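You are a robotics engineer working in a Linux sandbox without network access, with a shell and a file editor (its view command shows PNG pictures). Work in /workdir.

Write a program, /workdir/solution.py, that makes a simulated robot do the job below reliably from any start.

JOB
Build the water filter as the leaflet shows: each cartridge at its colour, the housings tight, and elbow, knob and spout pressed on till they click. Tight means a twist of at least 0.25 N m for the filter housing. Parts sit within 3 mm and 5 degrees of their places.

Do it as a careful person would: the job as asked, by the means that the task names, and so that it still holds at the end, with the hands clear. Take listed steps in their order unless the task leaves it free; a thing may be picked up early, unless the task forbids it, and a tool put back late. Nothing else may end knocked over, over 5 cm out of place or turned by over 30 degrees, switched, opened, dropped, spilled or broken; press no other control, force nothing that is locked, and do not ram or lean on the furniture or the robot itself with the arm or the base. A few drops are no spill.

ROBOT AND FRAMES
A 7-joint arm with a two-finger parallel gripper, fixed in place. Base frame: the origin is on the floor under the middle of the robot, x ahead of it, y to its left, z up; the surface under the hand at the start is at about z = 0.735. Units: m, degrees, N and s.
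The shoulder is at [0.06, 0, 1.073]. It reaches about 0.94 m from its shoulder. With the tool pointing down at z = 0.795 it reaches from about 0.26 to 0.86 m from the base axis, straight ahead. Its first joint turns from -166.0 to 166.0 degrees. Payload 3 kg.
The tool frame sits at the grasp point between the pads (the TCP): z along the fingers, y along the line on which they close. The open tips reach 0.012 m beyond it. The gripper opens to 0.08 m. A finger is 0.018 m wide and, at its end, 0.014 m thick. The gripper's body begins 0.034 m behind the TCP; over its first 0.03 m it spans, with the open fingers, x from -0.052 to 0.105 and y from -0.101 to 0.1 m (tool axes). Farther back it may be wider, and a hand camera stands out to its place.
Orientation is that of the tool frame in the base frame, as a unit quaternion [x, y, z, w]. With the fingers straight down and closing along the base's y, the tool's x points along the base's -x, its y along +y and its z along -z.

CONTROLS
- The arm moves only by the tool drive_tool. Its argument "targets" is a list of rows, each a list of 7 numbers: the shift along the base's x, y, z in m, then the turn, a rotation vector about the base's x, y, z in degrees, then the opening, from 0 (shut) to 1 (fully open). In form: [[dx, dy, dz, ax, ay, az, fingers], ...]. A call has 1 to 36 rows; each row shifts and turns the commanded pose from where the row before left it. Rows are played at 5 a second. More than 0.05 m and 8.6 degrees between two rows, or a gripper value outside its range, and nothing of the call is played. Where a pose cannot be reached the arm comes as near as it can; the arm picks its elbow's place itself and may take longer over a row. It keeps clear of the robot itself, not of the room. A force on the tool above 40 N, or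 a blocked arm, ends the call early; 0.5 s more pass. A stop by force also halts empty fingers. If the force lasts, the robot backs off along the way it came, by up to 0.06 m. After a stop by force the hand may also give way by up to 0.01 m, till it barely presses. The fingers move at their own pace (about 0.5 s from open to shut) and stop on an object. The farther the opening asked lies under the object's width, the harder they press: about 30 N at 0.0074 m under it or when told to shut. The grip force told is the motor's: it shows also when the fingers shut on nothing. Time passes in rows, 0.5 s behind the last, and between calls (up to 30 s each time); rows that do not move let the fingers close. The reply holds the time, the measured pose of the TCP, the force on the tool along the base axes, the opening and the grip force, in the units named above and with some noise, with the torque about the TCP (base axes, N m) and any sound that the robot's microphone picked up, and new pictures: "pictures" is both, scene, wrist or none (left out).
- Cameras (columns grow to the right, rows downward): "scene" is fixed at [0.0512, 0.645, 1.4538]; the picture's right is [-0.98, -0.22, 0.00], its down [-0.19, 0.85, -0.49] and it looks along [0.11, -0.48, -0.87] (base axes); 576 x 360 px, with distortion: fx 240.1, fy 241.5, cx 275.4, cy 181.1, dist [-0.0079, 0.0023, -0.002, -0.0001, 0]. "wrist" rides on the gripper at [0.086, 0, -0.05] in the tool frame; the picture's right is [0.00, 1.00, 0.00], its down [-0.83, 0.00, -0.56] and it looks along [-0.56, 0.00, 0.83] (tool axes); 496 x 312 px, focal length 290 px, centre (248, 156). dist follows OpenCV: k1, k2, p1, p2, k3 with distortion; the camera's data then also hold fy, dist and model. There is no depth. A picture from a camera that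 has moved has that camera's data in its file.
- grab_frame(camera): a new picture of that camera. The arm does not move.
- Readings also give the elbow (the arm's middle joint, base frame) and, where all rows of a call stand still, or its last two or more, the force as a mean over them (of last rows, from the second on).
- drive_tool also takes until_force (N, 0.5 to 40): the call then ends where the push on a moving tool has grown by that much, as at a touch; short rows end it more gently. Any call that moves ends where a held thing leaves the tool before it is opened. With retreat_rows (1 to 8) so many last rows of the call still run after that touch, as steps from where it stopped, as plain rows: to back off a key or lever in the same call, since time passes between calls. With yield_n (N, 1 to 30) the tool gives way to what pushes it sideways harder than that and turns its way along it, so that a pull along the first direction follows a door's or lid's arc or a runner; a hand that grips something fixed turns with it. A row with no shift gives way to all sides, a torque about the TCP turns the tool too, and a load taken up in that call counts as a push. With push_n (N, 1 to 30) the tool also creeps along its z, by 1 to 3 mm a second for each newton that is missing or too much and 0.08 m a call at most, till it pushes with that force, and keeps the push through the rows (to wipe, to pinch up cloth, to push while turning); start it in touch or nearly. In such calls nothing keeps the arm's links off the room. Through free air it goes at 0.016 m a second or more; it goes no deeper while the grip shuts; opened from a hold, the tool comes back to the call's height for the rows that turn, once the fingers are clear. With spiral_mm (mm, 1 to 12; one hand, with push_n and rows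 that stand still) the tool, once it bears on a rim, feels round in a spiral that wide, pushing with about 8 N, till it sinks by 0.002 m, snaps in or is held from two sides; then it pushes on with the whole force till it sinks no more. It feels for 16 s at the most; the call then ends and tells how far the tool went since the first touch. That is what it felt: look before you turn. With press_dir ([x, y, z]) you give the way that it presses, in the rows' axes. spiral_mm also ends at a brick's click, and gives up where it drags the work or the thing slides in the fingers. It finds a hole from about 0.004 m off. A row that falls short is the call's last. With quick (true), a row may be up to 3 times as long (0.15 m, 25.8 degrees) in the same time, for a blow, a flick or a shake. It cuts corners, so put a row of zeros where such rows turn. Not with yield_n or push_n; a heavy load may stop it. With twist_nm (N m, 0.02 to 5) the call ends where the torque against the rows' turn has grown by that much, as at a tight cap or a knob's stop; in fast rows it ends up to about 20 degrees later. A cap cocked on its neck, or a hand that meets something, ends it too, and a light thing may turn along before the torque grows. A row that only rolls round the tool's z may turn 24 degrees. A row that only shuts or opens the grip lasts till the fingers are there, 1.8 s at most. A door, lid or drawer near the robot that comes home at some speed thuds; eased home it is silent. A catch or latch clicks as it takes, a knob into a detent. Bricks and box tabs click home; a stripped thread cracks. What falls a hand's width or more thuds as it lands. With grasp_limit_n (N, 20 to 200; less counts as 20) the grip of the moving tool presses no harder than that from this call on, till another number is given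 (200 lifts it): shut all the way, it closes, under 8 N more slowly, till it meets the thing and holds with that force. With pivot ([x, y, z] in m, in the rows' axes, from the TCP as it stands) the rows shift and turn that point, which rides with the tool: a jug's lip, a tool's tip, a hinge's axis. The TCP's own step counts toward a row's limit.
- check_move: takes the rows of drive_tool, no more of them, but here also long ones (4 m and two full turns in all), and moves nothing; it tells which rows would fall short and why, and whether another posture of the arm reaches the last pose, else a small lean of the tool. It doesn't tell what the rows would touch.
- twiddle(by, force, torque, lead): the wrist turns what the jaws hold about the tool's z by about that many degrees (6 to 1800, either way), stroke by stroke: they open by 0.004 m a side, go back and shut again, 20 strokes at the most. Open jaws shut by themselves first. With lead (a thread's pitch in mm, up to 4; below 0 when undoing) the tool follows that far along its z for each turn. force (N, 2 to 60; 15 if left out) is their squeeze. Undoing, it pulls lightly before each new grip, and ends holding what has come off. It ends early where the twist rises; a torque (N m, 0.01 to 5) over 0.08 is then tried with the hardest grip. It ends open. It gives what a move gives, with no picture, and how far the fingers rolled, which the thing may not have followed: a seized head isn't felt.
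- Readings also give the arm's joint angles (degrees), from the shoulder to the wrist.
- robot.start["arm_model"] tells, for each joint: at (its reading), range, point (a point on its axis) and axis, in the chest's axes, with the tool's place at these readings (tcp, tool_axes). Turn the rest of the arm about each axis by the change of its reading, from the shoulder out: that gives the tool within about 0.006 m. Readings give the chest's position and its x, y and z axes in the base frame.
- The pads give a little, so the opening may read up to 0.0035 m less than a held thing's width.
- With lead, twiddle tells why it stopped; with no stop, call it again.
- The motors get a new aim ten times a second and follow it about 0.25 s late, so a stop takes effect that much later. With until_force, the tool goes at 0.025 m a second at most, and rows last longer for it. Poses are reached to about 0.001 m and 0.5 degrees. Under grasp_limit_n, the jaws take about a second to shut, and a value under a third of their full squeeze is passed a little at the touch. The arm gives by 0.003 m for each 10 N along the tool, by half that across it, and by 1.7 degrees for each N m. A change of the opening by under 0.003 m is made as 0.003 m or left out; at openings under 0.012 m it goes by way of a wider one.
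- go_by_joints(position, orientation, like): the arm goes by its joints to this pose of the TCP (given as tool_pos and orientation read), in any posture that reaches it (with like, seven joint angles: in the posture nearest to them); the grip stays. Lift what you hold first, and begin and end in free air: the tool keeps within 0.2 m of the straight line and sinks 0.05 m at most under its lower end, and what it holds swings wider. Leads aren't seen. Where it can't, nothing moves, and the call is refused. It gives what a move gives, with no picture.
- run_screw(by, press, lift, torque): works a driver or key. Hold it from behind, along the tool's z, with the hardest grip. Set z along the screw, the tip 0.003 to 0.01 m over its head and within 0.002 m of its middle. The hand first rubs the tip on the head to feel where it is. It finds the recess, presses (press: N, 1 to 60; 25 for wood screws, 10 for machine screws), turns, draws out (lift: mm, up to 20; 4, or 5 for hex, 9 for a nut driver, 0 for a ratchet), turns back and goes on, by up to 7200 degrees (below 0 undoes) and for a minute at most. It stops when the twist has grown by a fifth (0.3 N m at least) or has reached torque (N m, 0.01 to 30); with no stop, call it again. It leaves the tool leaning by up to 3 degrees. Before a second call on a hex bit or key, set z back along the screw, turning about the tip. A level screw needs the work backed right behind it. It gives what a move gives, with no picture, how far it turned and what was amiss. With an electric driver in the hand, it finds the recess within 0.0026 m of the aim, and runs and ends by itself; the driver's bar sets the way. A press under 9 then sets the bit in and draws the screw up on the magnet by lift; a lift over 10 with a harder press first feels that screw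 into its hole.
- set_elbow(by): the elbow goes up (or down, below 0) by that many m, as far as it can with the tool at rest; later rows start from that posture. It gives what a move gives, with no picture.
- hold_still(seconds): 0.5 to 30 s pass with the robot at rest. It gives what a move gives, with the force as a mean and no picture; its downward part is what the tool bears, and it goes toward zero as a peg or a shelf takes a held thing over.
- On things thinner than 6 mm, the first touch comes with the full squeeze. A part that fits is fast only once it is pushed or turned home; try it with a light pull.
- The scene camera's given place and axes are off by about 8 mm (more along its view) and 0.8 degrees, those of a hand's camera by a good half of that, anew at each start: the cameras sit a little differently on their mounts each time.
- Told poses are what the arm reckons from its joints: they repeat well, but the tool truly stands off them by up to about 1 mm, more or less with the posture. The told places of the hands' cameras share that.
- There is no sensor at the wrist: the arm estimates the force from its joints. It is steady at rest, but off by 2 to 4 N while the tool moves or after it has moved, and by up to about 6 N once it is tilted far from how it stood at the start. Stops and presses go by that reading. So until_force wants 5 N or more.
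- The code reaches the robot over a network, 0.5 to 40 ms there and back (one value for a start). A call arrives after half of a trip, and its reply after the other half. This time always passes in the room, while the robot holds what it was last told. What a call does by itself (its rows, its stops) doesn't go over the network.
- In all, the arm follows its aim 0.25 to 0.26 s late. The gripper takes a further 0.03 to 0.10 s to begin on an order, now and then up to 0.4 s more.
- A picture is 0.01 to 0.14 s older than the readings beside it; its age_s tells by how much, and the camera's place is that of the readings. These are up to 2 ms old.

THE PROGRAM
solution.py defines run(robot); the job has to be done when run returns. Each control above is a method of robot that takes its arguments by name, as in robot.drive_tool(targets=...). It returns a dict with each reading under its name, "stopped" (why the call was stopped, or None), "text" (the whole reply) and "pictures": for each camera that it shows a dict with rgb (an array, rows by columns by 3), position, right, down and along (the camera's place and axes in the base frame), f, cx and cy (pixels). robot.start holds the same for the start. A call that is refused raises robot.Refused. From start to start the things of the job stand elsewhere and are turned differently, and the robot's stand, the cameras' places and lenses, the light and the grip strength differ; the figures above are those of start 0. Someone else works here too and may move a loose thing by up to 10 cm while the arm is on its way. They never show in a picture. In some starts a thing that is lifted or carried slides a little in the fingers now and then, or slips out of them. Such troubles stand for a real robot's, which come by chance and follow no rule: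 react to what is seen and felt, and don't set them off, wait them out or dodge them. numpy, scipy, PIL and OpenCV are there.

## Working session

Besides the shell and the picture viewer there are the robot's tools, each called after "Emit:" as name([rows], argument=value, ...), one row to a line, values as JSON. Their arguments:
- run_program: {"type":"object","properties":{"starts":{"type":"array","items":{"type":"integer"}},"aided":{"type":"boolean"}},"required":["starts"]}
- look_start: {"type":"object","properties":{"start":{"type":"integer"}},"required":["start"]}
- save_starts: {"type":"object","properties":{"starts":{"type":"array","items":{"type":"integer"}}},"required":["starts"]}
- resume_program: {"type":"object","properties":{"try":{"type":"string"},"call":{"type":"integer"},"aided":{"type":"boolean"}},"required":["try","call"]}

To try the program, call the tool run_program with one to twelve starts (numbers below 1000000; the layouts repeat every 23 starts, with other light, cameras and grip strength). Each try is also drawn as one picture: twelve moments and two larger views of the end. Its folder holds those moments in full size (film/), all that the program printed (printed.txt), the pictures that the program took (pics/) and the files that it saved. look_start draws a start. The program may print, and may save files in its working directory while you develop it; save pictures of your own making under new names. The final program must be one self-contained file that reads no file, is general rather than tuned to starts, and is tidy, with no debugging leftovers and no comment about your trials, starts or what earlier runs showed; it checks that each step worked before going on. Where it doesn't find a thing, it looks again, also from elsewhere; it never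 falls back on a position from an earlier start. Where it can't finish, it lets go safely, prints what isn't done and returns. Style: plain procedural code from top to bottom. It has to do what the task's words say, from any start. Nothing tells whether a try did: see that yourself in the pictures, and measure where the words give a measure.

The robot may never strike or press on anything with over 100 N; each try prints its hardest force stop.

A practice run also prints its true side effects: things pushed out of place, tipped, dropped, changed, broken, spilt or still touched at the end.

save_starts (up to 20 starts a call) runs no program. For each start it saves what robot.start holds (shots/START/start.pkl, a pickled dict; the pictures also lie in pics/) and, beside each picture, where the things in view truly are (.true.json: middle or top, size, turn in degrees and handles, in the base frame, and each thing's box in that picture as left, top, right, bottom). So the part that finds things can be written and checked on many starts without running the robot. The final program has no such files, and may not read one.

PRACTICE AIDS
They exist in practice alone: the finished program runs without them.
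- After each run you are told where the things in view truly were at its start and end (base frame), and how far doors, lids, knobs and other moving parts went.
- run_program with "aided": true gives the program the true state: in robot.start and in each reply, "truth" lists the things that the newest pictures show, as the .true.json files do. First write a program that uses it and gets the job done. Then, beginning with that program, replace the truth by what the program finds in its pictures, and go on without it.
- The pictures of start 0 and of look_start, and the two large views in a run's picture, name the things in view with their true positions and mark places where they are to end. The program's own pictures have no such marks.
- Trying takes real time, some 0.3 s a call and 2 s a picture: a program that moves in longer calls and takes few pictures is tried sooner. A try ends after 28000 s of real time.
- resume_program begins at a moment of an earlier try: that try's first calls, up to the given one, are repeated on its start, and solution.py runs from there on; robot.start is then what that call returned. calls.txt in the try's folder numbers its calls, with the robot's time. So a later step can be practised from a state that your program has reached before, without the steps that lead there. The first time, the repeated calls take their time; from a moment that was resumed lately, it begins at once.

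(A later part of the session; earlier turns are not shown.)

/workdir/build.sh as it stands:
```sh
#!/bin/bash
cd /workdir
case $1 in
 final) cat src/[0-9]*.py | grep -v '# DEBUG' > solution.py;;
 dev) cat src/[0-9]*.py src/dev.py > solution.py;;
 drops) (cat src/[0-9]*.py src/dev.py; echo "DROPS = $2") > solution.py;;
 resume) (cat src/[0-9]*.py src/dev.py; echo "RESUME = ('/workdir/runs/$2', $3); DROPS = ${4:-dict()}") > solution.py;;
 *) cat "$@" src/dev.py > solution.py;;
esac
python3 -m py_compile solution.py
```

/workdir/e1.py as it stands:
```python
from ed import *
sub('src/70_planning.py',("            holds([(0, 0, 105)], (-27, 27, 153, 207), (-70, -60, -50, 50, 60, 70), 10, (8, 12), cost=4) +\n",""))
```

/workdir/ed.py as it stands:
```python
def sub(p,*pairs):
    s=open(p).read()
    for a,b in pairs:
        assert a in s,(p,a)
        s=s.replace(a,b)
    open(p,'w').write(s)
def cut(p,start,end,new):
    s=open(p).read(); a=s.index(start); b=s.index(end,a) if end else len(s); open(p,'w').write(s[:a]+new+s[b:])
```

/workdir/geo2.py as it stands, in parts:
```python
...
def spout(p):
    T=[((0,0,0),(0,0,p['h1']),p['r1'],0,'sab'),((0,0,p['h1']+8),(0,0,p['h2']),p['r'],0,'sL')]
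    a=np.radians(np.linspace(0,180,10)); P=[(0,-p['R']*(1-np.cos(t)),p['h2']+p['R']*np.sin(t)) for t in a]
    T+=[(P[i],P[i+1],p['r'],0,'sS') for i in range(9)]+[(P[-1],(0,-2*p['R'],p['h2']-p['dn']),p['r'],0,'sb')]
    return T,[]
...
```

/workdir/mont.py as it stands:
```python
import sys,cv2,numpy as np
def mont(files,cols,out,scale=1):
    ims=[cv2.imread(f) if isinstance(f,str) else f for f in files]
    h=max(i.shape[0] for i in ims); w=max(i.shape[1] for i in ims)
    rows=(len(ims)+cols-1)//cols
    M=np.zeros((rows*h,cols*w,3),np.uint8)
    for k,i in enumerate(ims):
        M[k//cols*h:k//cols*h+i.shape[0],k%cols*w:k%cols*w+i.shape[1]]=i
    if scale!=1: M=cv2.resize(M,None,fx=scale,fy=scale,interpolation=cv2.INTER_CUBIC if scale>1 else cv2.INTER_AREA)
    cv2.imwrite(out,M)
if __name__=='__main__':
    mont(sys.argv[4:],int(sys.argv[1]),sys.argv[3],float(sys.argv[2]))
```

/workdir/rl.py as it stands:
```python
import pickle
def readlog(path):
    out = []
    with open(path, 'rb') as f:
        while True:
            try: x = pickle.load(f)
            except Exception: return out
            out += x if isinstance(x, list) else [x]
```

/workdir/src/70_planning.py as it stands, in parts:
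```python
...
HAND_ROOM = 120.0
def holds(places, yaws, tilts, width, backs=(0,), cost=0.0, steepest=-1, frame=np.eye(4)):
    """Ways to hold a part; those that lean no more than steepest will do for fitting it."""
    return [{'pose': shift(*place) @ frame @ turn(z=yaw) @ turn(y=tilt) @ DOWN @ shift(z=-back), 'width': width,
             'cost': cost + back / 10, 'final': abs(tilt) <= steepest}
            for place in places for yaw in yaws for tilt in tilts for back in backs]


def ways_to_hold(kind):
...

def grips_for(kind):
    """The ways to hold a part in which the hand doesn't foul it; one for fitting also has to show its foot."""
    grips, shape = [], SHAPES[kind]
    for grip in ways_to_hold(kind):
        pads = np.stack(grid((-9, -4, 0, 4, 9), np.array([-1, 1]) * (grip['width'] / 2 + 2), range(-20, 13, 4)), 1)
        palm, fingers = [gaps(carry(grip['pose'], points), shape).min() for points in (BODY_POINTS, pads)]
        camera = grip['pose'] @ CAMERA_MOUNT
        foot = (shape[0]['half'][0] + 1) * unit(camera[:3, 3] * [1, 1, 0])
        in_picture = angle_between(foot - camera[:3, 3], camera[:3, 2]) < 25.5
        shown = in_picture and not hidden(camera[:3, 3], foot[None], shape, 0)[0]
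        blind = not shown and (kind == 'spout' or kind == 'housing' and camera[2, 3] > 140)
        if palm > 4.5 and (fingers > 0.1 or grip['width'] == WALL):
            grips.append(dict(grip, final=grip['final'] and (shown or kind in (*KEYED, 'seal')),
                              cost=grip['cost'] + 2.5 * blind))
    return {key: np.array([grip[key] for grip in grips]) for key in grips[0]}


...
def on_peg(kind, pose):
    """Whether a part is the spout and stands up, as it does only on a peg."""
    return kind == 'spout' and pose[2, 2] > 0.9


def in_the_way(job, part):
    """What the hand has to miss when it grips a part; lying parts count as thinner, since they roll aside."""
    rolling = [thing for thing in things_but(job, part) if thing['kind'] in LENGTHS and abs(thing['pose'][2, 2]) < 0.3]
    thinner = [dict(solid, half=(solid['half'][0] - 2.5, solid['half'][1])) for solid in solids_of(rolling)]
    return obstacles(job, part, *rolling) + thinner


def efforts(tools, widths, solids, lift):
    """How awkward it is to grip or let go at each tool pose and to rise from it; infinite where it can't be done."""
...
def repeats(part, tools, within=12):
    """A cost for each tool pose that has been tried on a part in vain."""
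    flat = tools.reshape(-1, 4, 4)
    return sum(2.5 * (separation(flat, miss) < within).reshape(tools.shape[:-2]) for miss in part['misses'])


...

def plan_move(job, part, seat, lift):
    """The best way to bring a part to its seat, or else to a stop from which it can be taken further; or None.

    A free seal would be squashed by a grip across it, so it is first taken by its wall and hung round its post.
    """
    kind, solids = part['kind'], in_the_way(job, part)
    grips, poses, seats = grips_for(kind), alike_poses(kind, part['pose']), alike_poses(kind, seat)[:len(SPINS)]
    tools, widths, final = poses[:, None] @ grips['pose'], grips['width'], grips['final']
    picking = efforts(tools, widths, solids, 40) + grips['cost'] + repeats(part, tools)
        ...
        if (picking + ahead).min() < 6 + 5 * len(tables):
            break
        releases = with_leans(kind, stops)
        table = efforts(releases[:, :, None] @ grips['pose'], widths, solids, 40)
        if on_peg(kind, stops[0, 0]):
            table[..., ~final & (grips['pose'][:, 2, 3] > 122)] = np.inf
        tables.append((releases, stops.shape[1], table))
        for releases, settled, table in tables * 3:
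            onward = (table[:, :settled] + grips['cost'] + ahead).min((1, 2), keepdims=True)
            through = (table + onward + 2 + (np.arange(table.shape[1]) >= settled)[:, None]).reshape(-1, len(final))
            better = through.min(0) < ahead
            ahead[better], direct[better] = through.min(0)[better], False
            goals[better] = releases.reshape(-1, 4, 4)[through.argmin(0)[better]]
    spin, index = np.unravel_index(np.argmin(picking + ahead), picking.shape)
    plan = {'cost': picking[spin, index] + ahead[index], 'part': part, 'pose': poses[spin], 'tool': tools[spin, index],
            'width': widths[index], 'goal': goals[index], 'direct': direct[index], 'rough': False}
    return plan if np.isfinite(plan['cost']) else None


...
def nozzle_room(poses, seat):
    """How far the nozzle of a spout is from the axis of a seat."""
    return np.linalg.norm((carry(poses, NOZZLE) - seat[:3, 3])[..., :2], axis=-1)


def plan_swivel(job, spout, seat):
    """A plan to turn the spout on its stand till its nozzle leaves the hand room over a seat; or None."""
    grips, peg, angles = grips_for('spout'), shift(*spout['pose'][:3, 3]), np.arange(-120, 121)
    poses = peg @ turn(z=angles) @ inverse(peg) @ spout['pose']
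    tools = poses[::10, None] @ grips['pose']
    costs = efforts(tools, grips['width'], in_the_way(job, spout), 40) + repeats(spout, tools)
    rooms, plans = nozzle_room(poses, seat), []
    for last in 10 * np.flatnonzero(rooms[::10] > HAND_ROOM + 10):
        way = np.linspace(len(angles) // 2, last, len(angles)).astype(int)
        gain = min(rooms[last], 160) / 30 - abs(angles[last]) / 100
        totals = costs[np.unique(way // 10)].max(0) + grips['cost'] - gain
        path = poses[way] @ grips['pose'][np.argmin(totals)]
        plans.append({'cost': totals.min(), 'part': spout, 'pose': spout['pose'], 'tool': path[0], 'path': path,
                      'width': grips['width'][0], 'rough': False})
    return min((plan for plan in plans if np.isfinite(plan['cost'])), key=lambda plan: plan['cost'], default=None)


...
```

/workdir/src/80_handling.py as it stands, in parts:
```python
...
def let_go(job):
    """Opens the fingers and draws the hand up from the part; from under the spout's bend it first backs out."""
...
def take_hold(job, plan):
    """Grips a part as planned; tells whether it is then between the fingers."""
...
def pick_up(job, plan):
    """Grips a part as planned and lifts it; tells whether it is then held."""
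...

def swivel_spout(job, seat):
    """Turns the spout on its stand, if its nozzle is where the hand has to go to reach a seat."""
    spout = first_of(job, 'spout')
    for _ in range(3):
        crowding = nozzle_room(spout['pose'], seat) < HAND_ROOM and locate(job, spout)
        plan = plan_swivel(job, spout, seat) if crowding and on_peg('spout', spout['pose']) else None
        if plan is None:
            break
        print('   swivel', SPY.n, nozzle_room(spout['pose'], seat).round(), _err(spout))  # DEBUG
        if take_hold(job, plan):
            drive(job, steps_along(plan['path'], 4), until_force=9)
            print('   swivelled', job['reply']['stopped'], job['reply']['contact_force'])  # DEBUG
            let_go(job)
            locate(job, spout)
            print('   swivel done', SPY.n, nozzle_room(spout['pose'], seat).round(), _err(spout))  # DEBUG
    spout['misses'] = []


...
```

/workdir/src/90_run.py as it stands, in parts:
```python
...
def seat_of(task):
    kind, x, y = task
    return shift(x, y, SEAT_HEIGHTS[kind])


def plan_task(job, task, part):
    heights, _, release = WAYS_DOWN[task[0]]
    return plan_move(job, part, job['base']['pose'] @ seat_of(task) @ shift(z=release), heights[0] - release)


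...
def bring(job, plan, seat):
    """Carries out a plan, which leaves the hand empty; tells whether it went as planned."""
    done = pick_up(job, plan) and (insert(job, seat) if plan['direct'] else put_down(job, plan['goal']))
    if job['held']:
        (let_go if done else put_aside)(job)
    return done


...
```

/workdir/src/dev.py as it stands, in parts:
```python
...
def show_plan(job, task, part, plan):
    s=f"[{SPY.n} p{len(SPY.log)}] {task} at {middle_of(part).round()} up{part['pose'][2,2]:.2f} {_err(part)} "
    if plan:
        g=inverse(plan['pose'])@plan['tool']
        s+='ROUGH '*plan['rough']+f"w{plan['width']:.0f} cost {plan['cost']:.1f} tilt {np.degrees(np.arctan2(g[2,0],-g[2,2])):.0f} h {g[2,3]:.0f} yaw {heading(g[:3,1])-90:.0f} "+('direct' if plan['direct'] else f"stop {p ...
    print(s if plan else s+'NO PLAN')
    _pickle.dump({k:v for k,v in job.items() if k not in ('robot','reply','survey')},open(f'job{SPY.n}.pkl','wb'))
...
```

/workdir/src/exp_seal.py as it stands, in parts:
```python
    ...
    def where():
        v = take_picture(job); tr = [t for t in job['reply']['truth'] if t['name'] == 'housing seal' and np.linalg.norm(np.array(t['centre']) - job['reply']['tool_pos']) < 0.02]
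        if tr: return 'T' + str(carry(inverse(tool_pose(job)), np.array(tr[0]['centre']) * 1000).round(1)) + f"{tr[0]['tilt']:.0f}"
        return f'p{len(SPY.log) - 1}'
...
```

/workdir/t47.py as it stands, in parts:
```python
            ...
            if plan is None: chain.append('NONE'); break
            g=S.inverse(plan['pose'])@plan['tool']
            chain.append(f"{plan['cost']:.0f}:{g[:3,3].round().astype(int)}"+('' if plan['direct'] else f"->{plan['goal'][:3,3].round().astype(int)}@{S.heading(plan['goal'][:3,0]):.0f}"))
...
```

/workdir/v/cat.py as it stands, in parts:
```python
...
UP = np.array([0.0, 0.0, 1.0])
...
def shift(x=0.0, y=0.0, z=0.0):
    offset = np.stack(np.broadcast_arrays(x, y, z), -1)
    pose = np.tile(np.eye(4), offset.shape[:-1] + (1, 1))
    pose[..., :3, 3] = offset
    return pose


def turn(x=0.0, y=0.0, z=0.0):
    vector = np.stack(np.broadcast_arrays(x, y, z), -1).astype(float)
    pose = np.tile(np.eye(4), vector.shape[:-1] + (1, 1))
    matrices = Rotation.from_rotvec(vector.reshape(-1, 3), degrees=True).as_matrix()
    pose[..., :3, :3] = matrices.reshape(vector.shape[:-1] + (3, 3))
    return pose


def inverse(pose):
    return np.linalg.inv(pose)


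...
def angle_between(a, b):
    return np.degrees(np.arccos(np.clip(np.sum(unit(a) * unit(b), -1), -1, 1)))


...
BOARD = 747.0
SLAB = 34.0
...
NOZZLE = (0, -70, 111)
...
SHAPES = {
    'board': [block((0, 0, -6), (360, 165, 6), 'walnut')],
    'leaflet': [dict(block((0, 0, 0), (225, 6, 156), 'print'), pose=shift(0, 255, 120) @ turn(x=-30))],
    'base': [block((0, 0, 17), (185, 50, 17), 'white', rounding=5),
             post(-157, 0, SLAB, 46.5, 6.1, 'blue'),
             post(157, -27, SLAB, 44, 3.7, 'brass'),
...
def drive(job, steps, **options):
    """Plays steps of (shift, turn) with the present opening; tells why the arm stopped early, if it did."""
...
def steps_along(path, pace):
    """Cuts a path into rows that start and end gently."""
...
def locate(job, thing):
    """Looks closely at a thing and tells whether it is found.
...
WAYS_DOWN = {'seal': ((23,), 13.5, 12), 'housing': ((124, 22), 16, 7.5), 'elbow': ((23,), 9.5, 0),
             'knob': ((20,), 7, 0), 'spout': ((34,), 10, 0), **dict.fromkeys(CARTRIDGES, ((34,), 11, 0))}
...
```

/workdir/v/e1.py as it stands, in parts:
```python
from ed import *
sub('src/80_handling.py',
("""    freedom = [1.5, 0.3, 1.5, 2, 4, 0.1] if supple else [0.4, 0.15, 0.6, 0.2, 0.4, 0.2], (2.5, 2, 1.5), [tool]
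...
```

```bash
cd /workdir && cp src_bak12/70_planning.py src/70_planning.py && cat > e3.py <<'EOF'
from ed import sub
sub('src/70_planning.py',
('''def grips_for(kind):
    """The ways to hold a part in which the hand doesn't foul it; one for fitting also has to show its foot."""
    grips, shape = [], SHAPES[kind]
    for grip in ways_to_hold(kind):
''','''def grips_for(kind, further=()):
    """The ways to hold a part in which the hand doesn't foul it; one for fitting also has to show its foot."""
    grips, shape = [], SHAPES[kind]
    for grip in (*ways_to_hold(kind), *further):
'''),
('''            onward = (table[:, :settled] + grips['cost'] + ahead).min((1, 2), keepdims=True)
            through = (table + onward + 2 + (np.arange(table.shape[1]) >= settled)[:, None]).reshape(-1, len(final))
''','''            onward = (table[:, :settled] + grips['cost'] + ahead).min((1, 2))
            if on_peg(kind, releases[0, 0]):
                onward = with_swivels(onward, releases[:, 0])
            leaning = np.arange(table.shape[1]) >= settled
            through = (table + (onward[:, None] + 2 + leaning)[..., None]).reshape(-1, len(final))
'''),
('''def plan_move(job''','''def with_swivels(costs, poses):
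    """The least cost of going on from each pose of the spout on a peg, if it may first be turned to another."""
    turns = angle_between(poses[:, None, :3, 0], poses[:, :3, 0])
    return (costs + turns / 8 + 4 * (turns > 1)).min(1)


def plan_move(job'''),
('''def plan_swivel(job, spout, seat):
    """A plan to turn the spout on its stand till its nozzle leaves the hand room over a seat; or None."""
    grips, peg, angles = grips_for('spout'), shift(*spout['pose'][:3, 3]), np.arange(-120, 121)
    poses = peg @ turn(z=angles) @ inverse(peg) @ spout['pose']
    tools = poses[::10, None] @ grips['pose']
    costs = efforts(tools, grips['width'], in_the_way(job, spout), 40) + repeats(spout, tools)
    rooms, plans = nozzle_room(poses, seat), []
    for last in 10 * np.flatnonzero(rooms[::10] > HAND_ROOM + 10):
        way = np.linspace(len(angles) // 2, last, len(angles)).astype(int)
        gain = min(rooms[last], 160) / 30 - abs(angles[last]) / 100
        totals = costs[np.unique(way // 10)].max(0) + grips['cost'] - gain
        path = poses[way] @ grips['pose'][np.argmin(totals)]
        plans.append({'cost': totals.min(), 'part': spout, 'pose': spout['pose'], 'tool': path[0], 'path': path,
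                      'width': grips['width'][0], 'rough': False})
    return min((plan for plan in plans if np.isfinite(plan['cost'])), key=lambda plan: plan['cost'], default=None)
''','''def crowding(seat, poses):
    """What it costs to have the spout in each pose while the hand works over a seat."""
    rooms = nozzle_room(poses, seat)
    return np.where(rooms > HAND_ROOM + 10, -np.minimum(rooms, 160) / 30, np.inf)


def unhandiness(job, spout, seat, poses):
    """What it costs to take the spout to its seat from each pose on a peg."""
    grips, solids = grips_for('spout'), in_the_way(job, spout)
    costs = efforts(np.vstack([[seat], poses])[:, None] @ grips['pose'][grips['final']], 10, solids, 40)
    return with_swivels((costs[0] + costs[1:]).min(1), poses)


def plan_swivel(job, spout, cost_of):
    """A plan to turn the spout on its peg to a pose that costs less, by a function of poses; or None."""
    grips = grips_for('spout', holds([NOZZLE + 8 * UP], range(210, 331, 15), (25, 35, 45, 55, 65), 10, [2], cost=2))
    peg, angles = shift(*spout['pose'][:3, 3]), np.arange(-120, 121)
    poses = peg @ turn(z=angles) @ inverse(peg) @ spout['pose']
    tools = poses[::10, None] @ grips['pose']
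    costs = efforts(tools, grips['width'], in_the_way(job, spout), 40) + grips['cost'] + repeats(spout, tools)
    ends, plans = cost_of(poses[::10]), []
    for last in np.flatnonzero(ends < ends[len(ends) // 2]):
        way = np.linspace(len(angles) // 2, 10 * last, len(angles)).astype(int)
        totals = costs[np.unique(way // 10)].max(0) + ends[last] + abs(angles[way[-1]]) / 100
        path = poses[way] @ grips['pose'][np.argmin(totals)]
        plans.append({'cost': totals.min(), 'part': spout, 'pose': spout['pose'], 'tool': path[0], 'path': path,
                      'width': grips['width'][np.argmin(totals)], 'direct': False, 'rough': False})
    return min((plan for plan in plans if np.isfinite(plan['cost'])), key=lambda plan: plan['cost'], default=None)
'''))
sub('src/80_handling.py',
('''def swivel_spout(job, seat):
''','''def swivel(job, plan):
    """Turns the spout on its peg as planned and lets go of it; tells whether it was gripped."""
    if not take_hold(job, plan):
        return False
    drive(job, steps_along(plan['path'], 4), until_force=9)
    print('   swivelled', job['reply']['stopped'], job['reply']['contact_force'])  # DEBUG
    let_go(job)
    return True


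def clear_nozzle(job, seat):
'''),
('''        crowding = nozzle_room(spout['pose'], seat) < HAND_ROOM and locate(job, spout)
        plan = plan_swivel(job, spout, seat) if crowding and on_peg('spout', spout['pose']) else None
''','''        near = nozzle_room(spout['pose'], seat) < HAND_ROOM and locate(job, spout)
        plan = plan_swivel(job, spout, partial(crowding, seat)) if near and on_peg('spout', spout['pose']) else None
'''),
('''        if take_hold(job, plan):
            drive(job, steps_along(plan['path'], 4), until_force=9)
            print('   swivelled', job['reply']['stopped'], job['reply']['contact_force'])  # DEBUG
            let_go(job)
            locate(job, spout)
''','''        if swivel(job, plan):
            locate(job, spout)
'''))
sub('src/90_run.py',
("        swivel_spout(job,","        clear_nozzle(job,"),
('''    heights, _, release = WAYS_DOWN[task[0]]
    return plan_move(job, part, job['base']['pose'] @ seat_of(task) @ shift(z=release), heights[0] - release)
''','''    """The next move that brings a part nearer to its seat; or None."""
    heights, _, release = WAYS_DOWN[task[0]]
    seat = job['base']['pose'] @ seat_of(task) @ shift(z=release)
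    plan = plan_move(job, part, seat, heights[0] - release)
    if on_peg(part['kind'], part['pose']) and not (plan and plan['direct']):
        return plan_swivel(job, part, partial(unhandiness, job, part, seat)) or plan
    return plan
'''),
('''    done = pick_up(job, plan) and''','''    if 'path' in plan:
        return swivel(job, plan)
    done = pick_up(job, plan) and'''))
sub('src/dev.py',("""('direct' if plan['direct'] else f"stop""","""('direct' if plan['direct'] else 'SWIVEL' if 'path' in plan else f"stop"""))
sub('t47.py',("            g=S.inverse","            if 'path' in plan: plan['goal']=plan['path'][-1]@S.inverse(plan['tool'])@plan['pose']; chain.append('SW')\n            g=S.inverse"))
EOF
PYTHONPATH=. python e3.py && ./build.sh dev && (SIDE=1 python t47.py 11 13 14 16 19 18 3 0 & SIDE=0 python t47.py 11 13 14 16 19 18 3 0 > a.txt; wait; cat a.txt)
```

```text
0 ('038_start46', 649) stand r 873 11:[ 9  0 88]->[879 305 760]@-114 | 2:[  0 -34 162]
3 ('038_start49', 633) stand r 779 8:[ 8  0 61]->[ 723 -408  760]@-141 | -0:[  0 -34 162]
11 ('046_start126', 633) stand r 895 18:[ 9  0 88]->[912 275 760]@-126 | SW | 6:[  0 -71 121]->[912 275 760]@-86 | 1:[  0 -34 162]
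13 ('046_start128', 1280) stand r 898 19:[ 9  0 88]->[915 276 760]@-126 | SW | 6:[  0 -71 121]->[915 276 760]@-86 | 1:[  0 -34 162]
14 ('046_start129', 640) stand r 905 21:[ 9  0 88]->[952 156 760]@-141 | SW | 8:[  1 -71 121]->[952 156 760]@-111 | 5:[  0 -33 163]
16 ('046_start131', 794) stand r 893 18:[ 9  0 88]->[910 275 760]@-126 | SW | 6:[  0 -71 121]->[910 275 760]@-86 | 1:[  0 -34 162]
18 ('046_start133', 671) stand r 827 10:[ 8  0 61]->[840 275 760]@-110 | 3:[  0 -23 160]
19 ('046_start134', 883) stand r 918 26:[ 9  0 88]->[946 241 760]@-156 | SW | 22:[  8   0 111]->[946 241 760]@-146 | SW | 16:[  1 -71 121]->[946 241 760]@-136 | SW | 15:[  1 -71 121]->[946 241 760]@-126 | SW | 8:[  0 -71 121]->[946 241 760]@-86
0 ('038_start46', 649) stand r 873 12:[-9  0 88]->[879 305 760]@-32 | 1:[  0 -34 162]
3 ('038_start49', 633) stand r 779 11:[-8  0 61]->[ 723 -408  760]@31 | 3:[  0 -24 160]
11 ('046_start126', 633) stand r 895 19:[-9  0 88]->[912 275 760]@-13 | SW | 6:[ -1 -71 121]->[912 275 760]@-73 | 1:[  0 -34 162]
13 ('046_start128', 1280) stand r 898 20:[-9  0 88]->[915 276 760]@-21 | SW | 6:[ -1 -71 121]->[915 276 760]@-71 | 1:[  0 -34 162]
14 ('046_start129', 640) stand r 905 21:[-9  0 88]->[952 156 760]@-21 | SW | 6:[ -1 -71 121]->[952 156 760]@-71 | 1:[  0 -34 162]
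16 ('046_start131', 794) stand r 893 19:[-9  0 88]->[910 275 760]@-21 | SW | 6:[ -1 -71 121]->[910 275 760]@-71 | 1:[  0 -34 162]
18 ('046_start133', 671) stand r 827 12:[-9  0 88]->[840 275 760]@-50 | 5:[  0 -35 162]
19 ('046_start134', 883) stand r 918 25:[-9  0 88]->[849 331 785]@67 | SW | 21:[ -9   0 113]->[849 331 785]@57 | 25:[ -9   0 113]->[849 331 785]@60 | SW | 25:[ -8 -70 133]->[849 331 785]@50 | 29:[-10   0 111]->[849 331 785]@60
```

```bash
cd /workdir && cat > e3.py <<'EOF'
from ed import sub
sub('src/70_planning.py',
("            if on_peg(kind, releases[0, 0]):\n","            if on_peg(kind, releases[0, 0]) and releases[0, 0, 2, 3] < BOARD + SLAB:\n"))
EOF
PYTHONPATH=. python e3.py && ./build.sh dev && SIDE=0 python t47.py 19 14 && ./build.sh resume 046_start134 865
```

```text
14 ('046_start129', 640) stand r 905 21:[-9  0 88]->[952 156 760]@-21 | SW | 6:[ -1 -71 121]->[952 156 760]@-71 | 1:[  0 -34 162]
19 ('046_start134', 883) stand r 918 26:[-9  0 88]->[946 241 760]@9 | SW | 20:[ -8   0 111]->[946 241 760]@-1 | SW | 17:[ -1 -71 120]->[946 241 760]@-11 | SW | 7:[ -1 -71 121]->[946 241 760]@-71 | 4:[  0 -34 162]
```

Emit:
resume_program(try="046_start134", call=865, aided=true)

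```text
start 134: the program ran to its end; ended at 2355 s after 131 calls; force stops 0; side effects: none; picture: runs/048_start134/film.png
truly, at the start (base frame, m): filter base middle [0.721, 0.424, 0.783], turned -45.0 degrees; housing seal middle [0.514, 0.441, 0.762], turned -45.0 degrees; sediment cartridge middle [0.955, 0.115, 0.784], turned 109.0 degrees; housing seal middle [0.576, 0.378, 0.762], turned -45.0 degrees; carbon cartridge middle [0.829, 0.177, 0.796], turned 115.0 degrees; housing seal middle [0.639, 0.316, 0.762], turned -45.0 degrees; mineral cartridge middle [0.815, -0.049, 0.752], turned -44.0 degrees; filter housing middle [0.451, 0.728, 0.768], turned 135.0 degrees; filter housing middle [0.52, 0.553, 0.774], turned 20.0 degrees; filter housing middle [0.382, 0.495, 0.774], turned -135.0 degrees; spout middle [0.912, 0.237, 0.845], turned -85.0 degrees; tap knob middle [0.735, 0.212, 0.756], turned -45.0 degrees; inlet elbow middle [0.7, 0.255, 0.763], turned -135.0 degrees
truly, at the end (base frame, m): filter base middle [0.723, 0.427, 0.783], turned -44.0 degrees; housing seal middle [0.788, 0.365, 0.784], turned -10.0 degrees; sediment cartridge middle [0.659, 0.49, 0.848], turned -40.0 degrees; carbon cartridge middle [0.723, 0.428, 0.848], turned 57.0 degrees; housing seal middle [0.724, 0.427, 0.784], turned -42.0 degrees; mineral cartridge middle [0.788, 0.365, 0.848], turned -120.0 degrees; filter housing middle [0.788, 0.365, 0.848], turned -164.0 degrees; filter housing middle [0.723, 0.427, 0.848], turned 85.0 degrees; filter housing middle [0.659, 0.49, 0.848], turned 66.0 degrees; spout middle [0.831, 0.313, 0.867], turned -44.0 degrees; tap knob middle [0.817, 0.299, 0.791], turned 16.0 degrees; inlet elbow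 middle [0.606, 0.54, 0.797], turned -45.0 degrees; walnut pastry board middle [0.693, 0.396, 0.741], turned -45.0 degrees; seal rest middle [0.579, 0.376, 0.753], turned -45.0 degrees; spout stand middle [0.948, 0.246, 0.762], turned -57.0 degrees; leaflet middle [0.874, 0.599, 0.868], turned -45.0 degrees
1 dropped spout 885 The water filter is built.
cpu 75 calls 996 pictures 41 t 2355.5 MB 374 forced {}
```

```bash
cd /workdir && cut -c1-230 runs/048_start134/out.txt | grep -v 'still_there\|   lower\|base_seen' | head -70; ./build.sh resume 046_start129 619
```

```text
   likeliest spout 60 [0.32, 0.29, 0.03] at [814. 251. 757.] moved [-0.82 -0.33 -0.64]
[871 p3] ('spout', 157, 24) at [814. 251. 757.] up-0.06 err [-1.74  0.84  0.  ] yaw 22.9 tilt 93/93 w10 cost 36.6 tilt 90 h 130 yaw 0 stop [503. 150. 751.] up -0.06
   gripped 8.7 27.8
   measure_grip [0.01 0.02] gain 0.0 [ 0.08  0.03 -0.01] [-0.01 -0.01 -0.01] ERR [-35.3 -62.8   1.1] tilt 93/103
!! dropped spout 885
Slipped out of the fingers: spout
   likeliest base 60 [0.38, 0.39] at [723. 428. 765.] moved [2.16 2.67 0.  ]
   likeliest spout 60 [0.32, 0.0, 0.01] at [641. 218. 755.] moved [ 64.89 111.08 -64.81]
   likeliest spout 60 [0.32, 0.33, 0.02] at [641. 218. 754.] moved [-0.03 -0.17 -1.23]
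[905 p15] ('spout', 157, 24) at [641. 218. 754.] up0.07 err [0.92 1.07 0.87] yaw 0.1 tilt 86/86 w10 cost 26.8 tilt -50 h 88 yaw 0 stop [946. 241. 760.] up 1.00
   gripped 9.0 32.9
   measure_grip [0.82 0.84] gain 0.14 [-1.3   0.25  1.34] [-0.11 -1.19  0.13] ERR [-0.7  0.3  0.2] tilt 1/0
   likeliest spout 60 [0.31, 0.08, 0.36] at [944. 232. 846.] moved [-2.78 -9.75 -0.73]
[927 p21] ('spout', 157, 24) at [944. 232. 846.] up0.99 err [-0.33  0.24 -0.74] yaw 0.2 tilt 6/6 w10 cost 15.7 tilt 50 h 113 yaw -180 SWIVEL
   gripped 8.4 33.4
   swivelled None [-0.9, 2.4, 0.6]
   likeliest spout 60 [0.33, 0.16, 0.34] at [943. 233. 846.] moved [ 3.93 -1.59  0.21]
[944 p25] ('spout', 157, 24) at [943. 233. 846.] up0.99 err [ 0.69  0.73 -0.56] yaw 1.0 tilt 6/7 w10 cost 6.5 tilt 35 h 121 yaw -150 SWIVEL
   gripped 9.5 32.7
   swivelled None [-3.4, 2.3, -0.4]
   likeliest spout 60 [0.19, 0.13, 0.25] at [939. 236. 847.] moved [ 0.39 -0.22  1.64]
[959 p29] ('spout', 157, 24) at [939. 236. 847.] up1.00 err [ 1.37 -2.04 -1.35] yaw 7.2 tilt 6/10 w10 cost 1.2 tilt -25 h 162 yaw 90 direct
   likeliest base 60 [0.37, 0.37] at [723. 428. 765.] moved [-0.03 -0.02 -0.  ]
   likeliest spout 60 [0.22, 0.26, 0.24] at [940. 236. 849.] moved [1.22 0.23 2.28]
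[974 p36] ('spout', 157, 24) at [940. 236. 849.] up0.99 err [ 1.45 -0.02 -0.87] yaw 3.6 tilt 9/10 w10 cost 1.0 tilt -25 h 162 yaw 90 direct
   gripped 9.5 32.8
   measure_grip [0.92 0.91] gain 0.04 [-1.77  0.45 -0.02] [-0.18 -0.61 -0.05] ERR [0.8 1.3 0.1] tilt 1/1
   stub 0.75 [-0.08  0.06 -0.  ]
   [call 988 heard snap]
   inspect [0.78 0.65 0.56] 0.27 [ 0.14  0.13 -0.18] [ 0.11 -0.02  0.07]
The water filter is built.
```

Emit:
resume_program(try="046_start129", call=619, aided=true)

```text
start 129: the program ran to its end; ended at 1667 s after 71 calls; force stops 0; side effects: none; picture: runs/049_start129/film.png
truly, at the start (base frame, m): filter base middle [0.728, 0.342, 0.783], turned -45.0 degrees; housing seal middle [0.521, 0.357, 0.762], turned -45.0 degrees; sediment cartridge middle [0.956, -0.004, 0.784], turned -108.0 degrees; housing seal middle [0.583, 0.295, 0.762], turned -45.0 degrees; carbon cartridge middle [0.81, 0.098, 0.796], turned -59.0 degrees; housing seal middle [0.645, 0.233, 0.762], turned -45.0 degrees; mineral cartridge middle [0.858, -0.022, 0.796], turned -125.0 degrees; filter housing middle [0.458, 0.62, 0.769], turned 135.0 degrees; filter housing middle [0.498, 0.462, 0.808], turned -45.0 degrees; filter housing middle [0.421, 0.514, 0.773], turned 135.0 degrees; spout middle [0.919, 0.155, 0.845], turned -85.0 degrees; tap knob middle [0.742, 0.129, 0.756], turned -45.0 degrees; inlet elbow middle [0.707, 0.172, 0.763], turned -135.0 degrees
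truly, at the end (base frame, m): filter base middle [0.727, 0.341, 0.783], turned -45.0 degrees; housing seal middle [0.791, 0.276, 0.784], turned -95.0 degrees; sediment cartridge middle [0.664, 0.405, 0.848], turned -165.0 degrees; housing seal middle [0.663, 0.404, 0.784], turned -54.0 degrees; carbon cartridge middle [0.727, 0.341, 0.848], turned -36.0 degrees; housing seal middle [0.726, 0.341, 0.784], turned -57.0 degrees; mineral cartridge middle [0.791, 0.278, 0.848], turned -116.0 degrees; filter housing middle [0.727, 0.341, 0.848], turned 33.0 degrees; filter housing middle [0.663, 0.404, 0.848], turned -68.0 degrees; filter housing middle [0.791, 0.277, 0.848], turned -122.0 degrees; spout middle [0.833, 0.225, 0.867], turned -45.0 degrees; tap knob middle [0.819, 0.211, 0.791], turned -83.0 degrees; inlet elbow middle [0.612, 0.456, 0.797], turned -46.0 degrees; spout stand middle [0.956, 0.163, 0.762], turned -59.0 degrees; walnut pastry board middle [0.7, 0.313, 0.741], turned -45.0 degrees; seal rest middle [0.581, 0.296, 0.753], turned -45.0 degrees
0  The water filter is built.
cpu 34 calls 690 pictures 18 t 1667.3 MB 371 forced {}
```

```bash
cd /workdir && cut -c1-200 runs/049_start129/out.txt | grep -v 'still_there\|   lower\|base_seen' | head -30; cat > t49.py <<'EOF'
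import sys,glob
from rl import readlog
for run in sys.argv[1:]:
    last=None; out=[]
    for l in readlog(run+'/log.pkl'):
        for t in l['truth']:
            if t['name']=='spout stand':
                v=(round(t['centre'][0]*1000),round(t['centre'][1]*1000),round(t['yaw']))
                if v!=last: out.append((l['call'],v)); last=v
    print(run,out)
EOF
python t49.py runs/049_start129 runs/048_start134 runs/047_start134 runs/046_start12[4-7] runs/046_start13[1-5]
```

```text
   likeliest spout 60 [0.26, 0.26, 0.02] at [853. 134. 757.] moved [ 0.18 -0.53 -0.28]
[626 p3] ('spout', 157, 24) at [853. 134. 757.] up-0.06 err [-2.88  1.09  0.09] yaw -25.3 tilt 93/93 w10 cost 21.6 tilt -50 h 88 yaw 0 stop [952. 156. 760.] up 1.00
   gripped 9.1 33.0
   measure_grip [0.47 0.84] gain 0.17 [-1.03 -0.5   1.64] [ 0.19 -0.97 -0.17] ERR [ 0.7 -1.1  0.1] tilt 1/1
   likeliest spout 60 [0.29, 0.16, 0.39] at [948. 149. 846.] moved [-5.32 -7.4   0.25]
[653 p9] ('spout', 157, 24) at [948. 149. 846.] up0.99 err [-0.45 -0.71 -0.23] yaw 0.2 tilt 6/6 w10 cost 6.2 tilt 35 h 121 yaw -150 SWIVEL
   gripped 9.5 33.5
   swivelled None [-0.3, 1.3, -0.8]
   likeliest spout 60 [0.34, 0.14, 0.28] at [945. 153. 850.] moved [ 0.87 -0.71  3.72]
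[668 p13] ('spout', 157, 24) at [945. 153. 850.] up0.99 err [-1.31 -1.06 -1.1 ] yaw -0.3 tilt 10/10 w10 cost 0.8 tilt -15 h 162 yaw 90 direct
   gripped 9.3 32.5
   measure_grip [0.78 0.8 ] gain 0.03 [-1.87 -0.24  0.3 ] [ 0.1  -0.54  0.  ] ERR [ 0.4 -0.8 -0.4] tilt 1/1
   stub 0.9 [-0.02 -0.05 -0.  ]
   [call 682 heard snap]
   inspect [0.68 0.72 0.55] 0.16 [-0.36  0.14  0.7 ] [ 0.26 -0.39  1.68]
The water filter is built.
runs/049_start129 [(621, (953, 157, -43)), (649, (952, 157, -43)), (664, (956, 163, -59))]
runs/048_start134 [(867, (945, 239, -44)), (923, (945, 240, -44)), (940, (946, 240, -45)), (955, (949, 246, -58)), (983, (948, 246, -57))]
runs/047_start134 [(843, (945, 239, -44)), (923, (946, 238, -43)), (956, (946, 239, -43)), (971, (944, 241, -41)), (1028, (945, 241, -41)), (1159, (944, 235, -41)), (1248, (944, 234, -41)), (1262, (942, 228, -41)), (1345, (940, 230, -40)), (1354, (941, 230, -40)), (1371, (940, 230, -40))]
runs/046_start124 [(20, (871, 235, -44)), (569, (871, 236, -44)), (637, (871, 235, -41)), (687, (871, 234, -41)), (794, (870, 234, -41))]
runs/046_start125 [(18, (806, 311, -45)), (548, (807, 311, -45)), (640, (807, 310, -43)), (691, (806, 310, -43))]
runs/046_start126 [(20, (912, 276, -45)), (408, (913, 276, -45)), (595, (911, 276, -43)), (624, (912, 276, -43)), (642, (911, 275, -43))]
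runs/046_start127 [(20, (842, 276, -45)), (615, (840, 276, -42)), (667, (839, 276, -42)), (705, (840, 276, -42))]
runs/046_start131 [(21, (912, 276, -45)), (656, (912, 275, -44)), (707, (911, 275, -44)), (789, (911, 276, -44))]
runs/046_start132 [(20, (841, 346, -45)), (312, (842, 346, -45)), (428, (842, 347, -45)), (590, (839, 347, -42)), (640, (839, 346, -41)), (694, (839, 347, -41)), (707, (839, 346, -41))]
runs/046_start133 [(20, (841, 276, -45)), (558, (841, 275, -43))]
runs/046_start134 [(20, (948, 240, -45)), (361, (947, 240, -45)), (646, (945, 240, -44)), (825, (945, 239, -44))]
runs/046_start135 [(20, (909, 187, -46)), (337, (910, 187, -46)), (594, (909, 184, -46)), (688, (908, 184, -45)), (785, (907, 184, -45)), (842, (906, 182, -44)), (950, (908, 181, -44)), (963, (907, 181, -44))]
```

```bash
cd /workdir && awk '$1>=15 && $1<=50' runs/049_start129/trace.txt | cut -c1-200 | head -5; awk '$1>=653 && $1<=666' runs/049_start129/trace.txt | cut -c1-200; awk '$1>=944 && $1<=956' runs/048_start134/trace.txt | cut -c1-200; cat see.py; ls runs/049_start129/film
```

```text
653 1r d[0. 0. 0.] a[0. 0. 0.] o32 {'pictures': 'wrist'} -> p[ 925.4  151.5 1014.2] q[  -6   61   33   48  -35   49 -168] f[-0.2, -0.1, -1.2] w32.1 g0.2  
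654 1r d[0. 0. 0.] a[0. 0. 0.] o32  -> p[ 925.4  151.5 1014.2] q[  -6   61   33   48  -35   49 -168] f[-0.2, 0.0, -1.3] w32.1 g0.1  
655 5r d[ -7.  -78.3 -51.2] a[ 6.3 -7.6 -4. ] o32  -> p[918.   73.6 963.3] q[ -19   57   34   69  -39   25 -162] f[-1.2, 0.3, -1.4] w32.1 g0.0  
656 1r d[0. 0. 0.] a[0. 0. 0.] o32 {'pictures': 'wrist'} -> p[918.1  73.5 963.1] q[ -19   57   34   69  -39   25 -162] f[-1.2, 0.4, -1.7] w32.1 g0.1  
657 23r d[ -0.6   7.8 -88.5] a[0.1 0.  0.1] o32 {'until_force': 7.0} -> p[917.9  80.4 876.1] q[ -16   66   30   66  -42   19 -160] f[-0.5, 1.2, -1.6] w32.1 g0.1  
658 1r d[0. 0. 0.] a[0. 0. 0.] o11  -> p[917.9  80.4 876.1] q[ -16   65   30   66  -42   19 -160] f[-0.6, 1.1, -1.5] w11.0 g0.2  
659 1r d[0. 0. 0.] a[0. 0. 0.] o0  -> p[918.   80.5 875.3] q[ -16   66   30   66  -42   19 -160] f[-0.8, 2.1, -1.9] w9.5 g33.5  
660 19r d[-45.7  52.6   0. ] a[ -0.  -0. -50.] o0 {'until_force': 9} -> p[872.6 133.  876.1] q[ 14  55  -3  70 -45  37 -89] f[-0.3, 1.3, -0.8] w9.5 g32.6  
661 1r d[0. 0. 0.] a[0. 0. 0.] o32  -> p[872.6 132.8 876.2] q[ 14  55  -3  70 -45  37 -89] f[-0.4, 1.0, -0.8] w32.5 g0.0  
662 8r d[-5.7 -5.9 87.6] a[0. 0. 0.] o32  -> p[866.8 127.5 963.2] q[ 13  46  -1  74 -43  42 -94] f[-1.1, 1.3, -1.7] w32.5 g0.0  
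663 22r d[-12.7 -15.9  22.7] a[ 69.7   1.6 -94.6] o32  -> p[854.7 110.2 986.5] q[  5  44   3  70   3  51 -19] f[-0.9, 0.8, -1.2] w32.5 g0.0  
664 1r d[0. 0. 0.] a[0. 0. 0.] o32 {'pictures': 'wrist'} -> p[854.8 110.2 986.7] q[  5  44   3  70   3  51 -19] f[-0.4, 0.9, -1.3] w32.5 g0.0  
665 12r d[-31.5 127.7  16. ] a[ -2.7  -5.5 -59.6] o32  -> p[ 822.6  238.5 1002.7] q[ 31  46 -16  66  -6  58  59] f[-1.8, 0.2, -1.4] w32.5 g0.1  
666 1r d[0. 0. 0.] a[0. 0. 0.] o32 {'pictures': 'wrist'} -> p[ 822.6  238.5 1002.7] q[ 31  46 -16  66  -6  58  58] f[-1.3, 0.5, -1.5] w32.5 g0.0  
944 1r d[0. 0. 0.] a[0. 0. 0.] o32 {'pictures': 'wrist'} -> p[ 895.3  234.2 1011. ] q[  12   51    7   62  -24   37 -149] f[-2.5, 1.2, -0.1] w32.5 g0.0  
945 1r d[0. 0. 0.] a[0. 0. 0.] o32  -> p[ 895.3  234.3 1011. ] q[  12   51    7   62  -24   37 -149] f[-2.5, 1.2, -0.2] w32.5 g0.0  
946 5r d[ 21.  -77.8 -48.6] a[ 5.5 -3.5  9.1] o32  -> p[916.1 156.2 962.8] q[  -3   55   18   68  -19   22 -169] f[-1.4, 0.8, 2.5] w32.5 g0.1  
947 1r d[0. 0. 0.] a[0. 0. 0.] o32 {'pictures': 'wrist'} -> p[916.  156.4 962.6] q[  -3   55   18   68  -19   22 -169] f[-1.3, 0.8, 2.3] w32.5 g0.0  
948 23r d[ -0.9   7.8 -88.4] a[-0.2  0.2 -0.1] o32 {'until_force': 7.0} -> p[915.9 163.6 875. ] q[   1   63   14   64  -18   16 -168] f[-3.2, 0.6, 3.8] w32.5 g0.1  
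949 1r d[0. 0. 0.] a[0. 0. 0.] o11  -> p[915.9 163.6 875. ] q[   1   63   14   64  -18   16 -168] f[-3.4, 0.7, 3.7] w11.5 g0.0  
950 1r d[0. 0. 0.] a[0. 0. 0.] o0  -> p[915.9 163.6 874.5] q[   1   63   14   64  -19   16 -168] f[-3.3, 0.5, 4.0] w9.5 g32.7  
951 16r d[-42.   37.8   0. ] a[ -0.  -0. -40.] o0 {'until_force': 9} -> p[873.9 201.2 874.8] q[  31   59  -23   70  -18   27 -109] f[-3.4, 2.3, -0.4] w9.5 g33.3  
952 1r d[0. 0. 0.] a[0. 0. 0.] o32  -> p[874.  201.1 874.9] q[  31   59  -23   70  -18   27 -109] f[-3.5, 2.3, -0.9] w32.5 g0.0  
953 8r d[-3.9 -6.5 87.4] a[0. 0. 0.] o32  -> p[870.  194.8 962.2] q[  32   50  -23   74  -17   32 -114] f[-2.3, 1.8, -1.1] w32.5 g0.0  
954 21r d[ -9.4 -37.2  13.5] a[ 71.7  19.  -85.3] o32  -> p[860.6 157.4 975.9] q[ 17  48 -12  66  27  52 -49] f[-2.0, -0.4, 0.3] w32.5 g0.0  
955 1r d[0. 0. 0.] a[0. 0. 0.] o32 {'pictures': 'wrist'} -> p[860.6 157.5 976. ] q[ 17  48 -12  66  27  52 -49] f[-2.4, -0.4, 0.3] w32.5 g0.1  
956 12r d[-29.  107.2  -0.3] a[ -2.4  -0.8 -60. ] o32  -> p[832.1 265.7 975.7] q[ 43  53 -36  66  19  51  29] f[-2.5, 1.5, -1.1] w32.5 g0.0  
# see.py RUN cols scale idx...  (pictures by log index, rotated so fingers are on top)
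import sys,pickle,cv2,numpy as np
from mont import mont
from rl import readlog
L=readlog('runs/'+sys.argv[1]+'/log.pkl'); ims=[]
for k in map(int,sys.argv[4:]):
    im=np.ascontiguousarray(np.asarray(L[k]['pictures']['wrist']['rgb'])[:,:,::-1]); cv2.putText(im,f"{k} c{L[k]['call']}",(5,15),0,.5,(0,0,255),1); ims.append(im)
mont(ims,int(sys.argv[2]),'v/a.png',float(sys.argv[3]))
00_0s.png
01_39s.png
02_125s.png
03_190s.png
04_275s.png
05_388s.png
06_601s.png
07_833s.png
08_1030s.png
09_1207s.png
10_1490s.png
11_1667s.png
```

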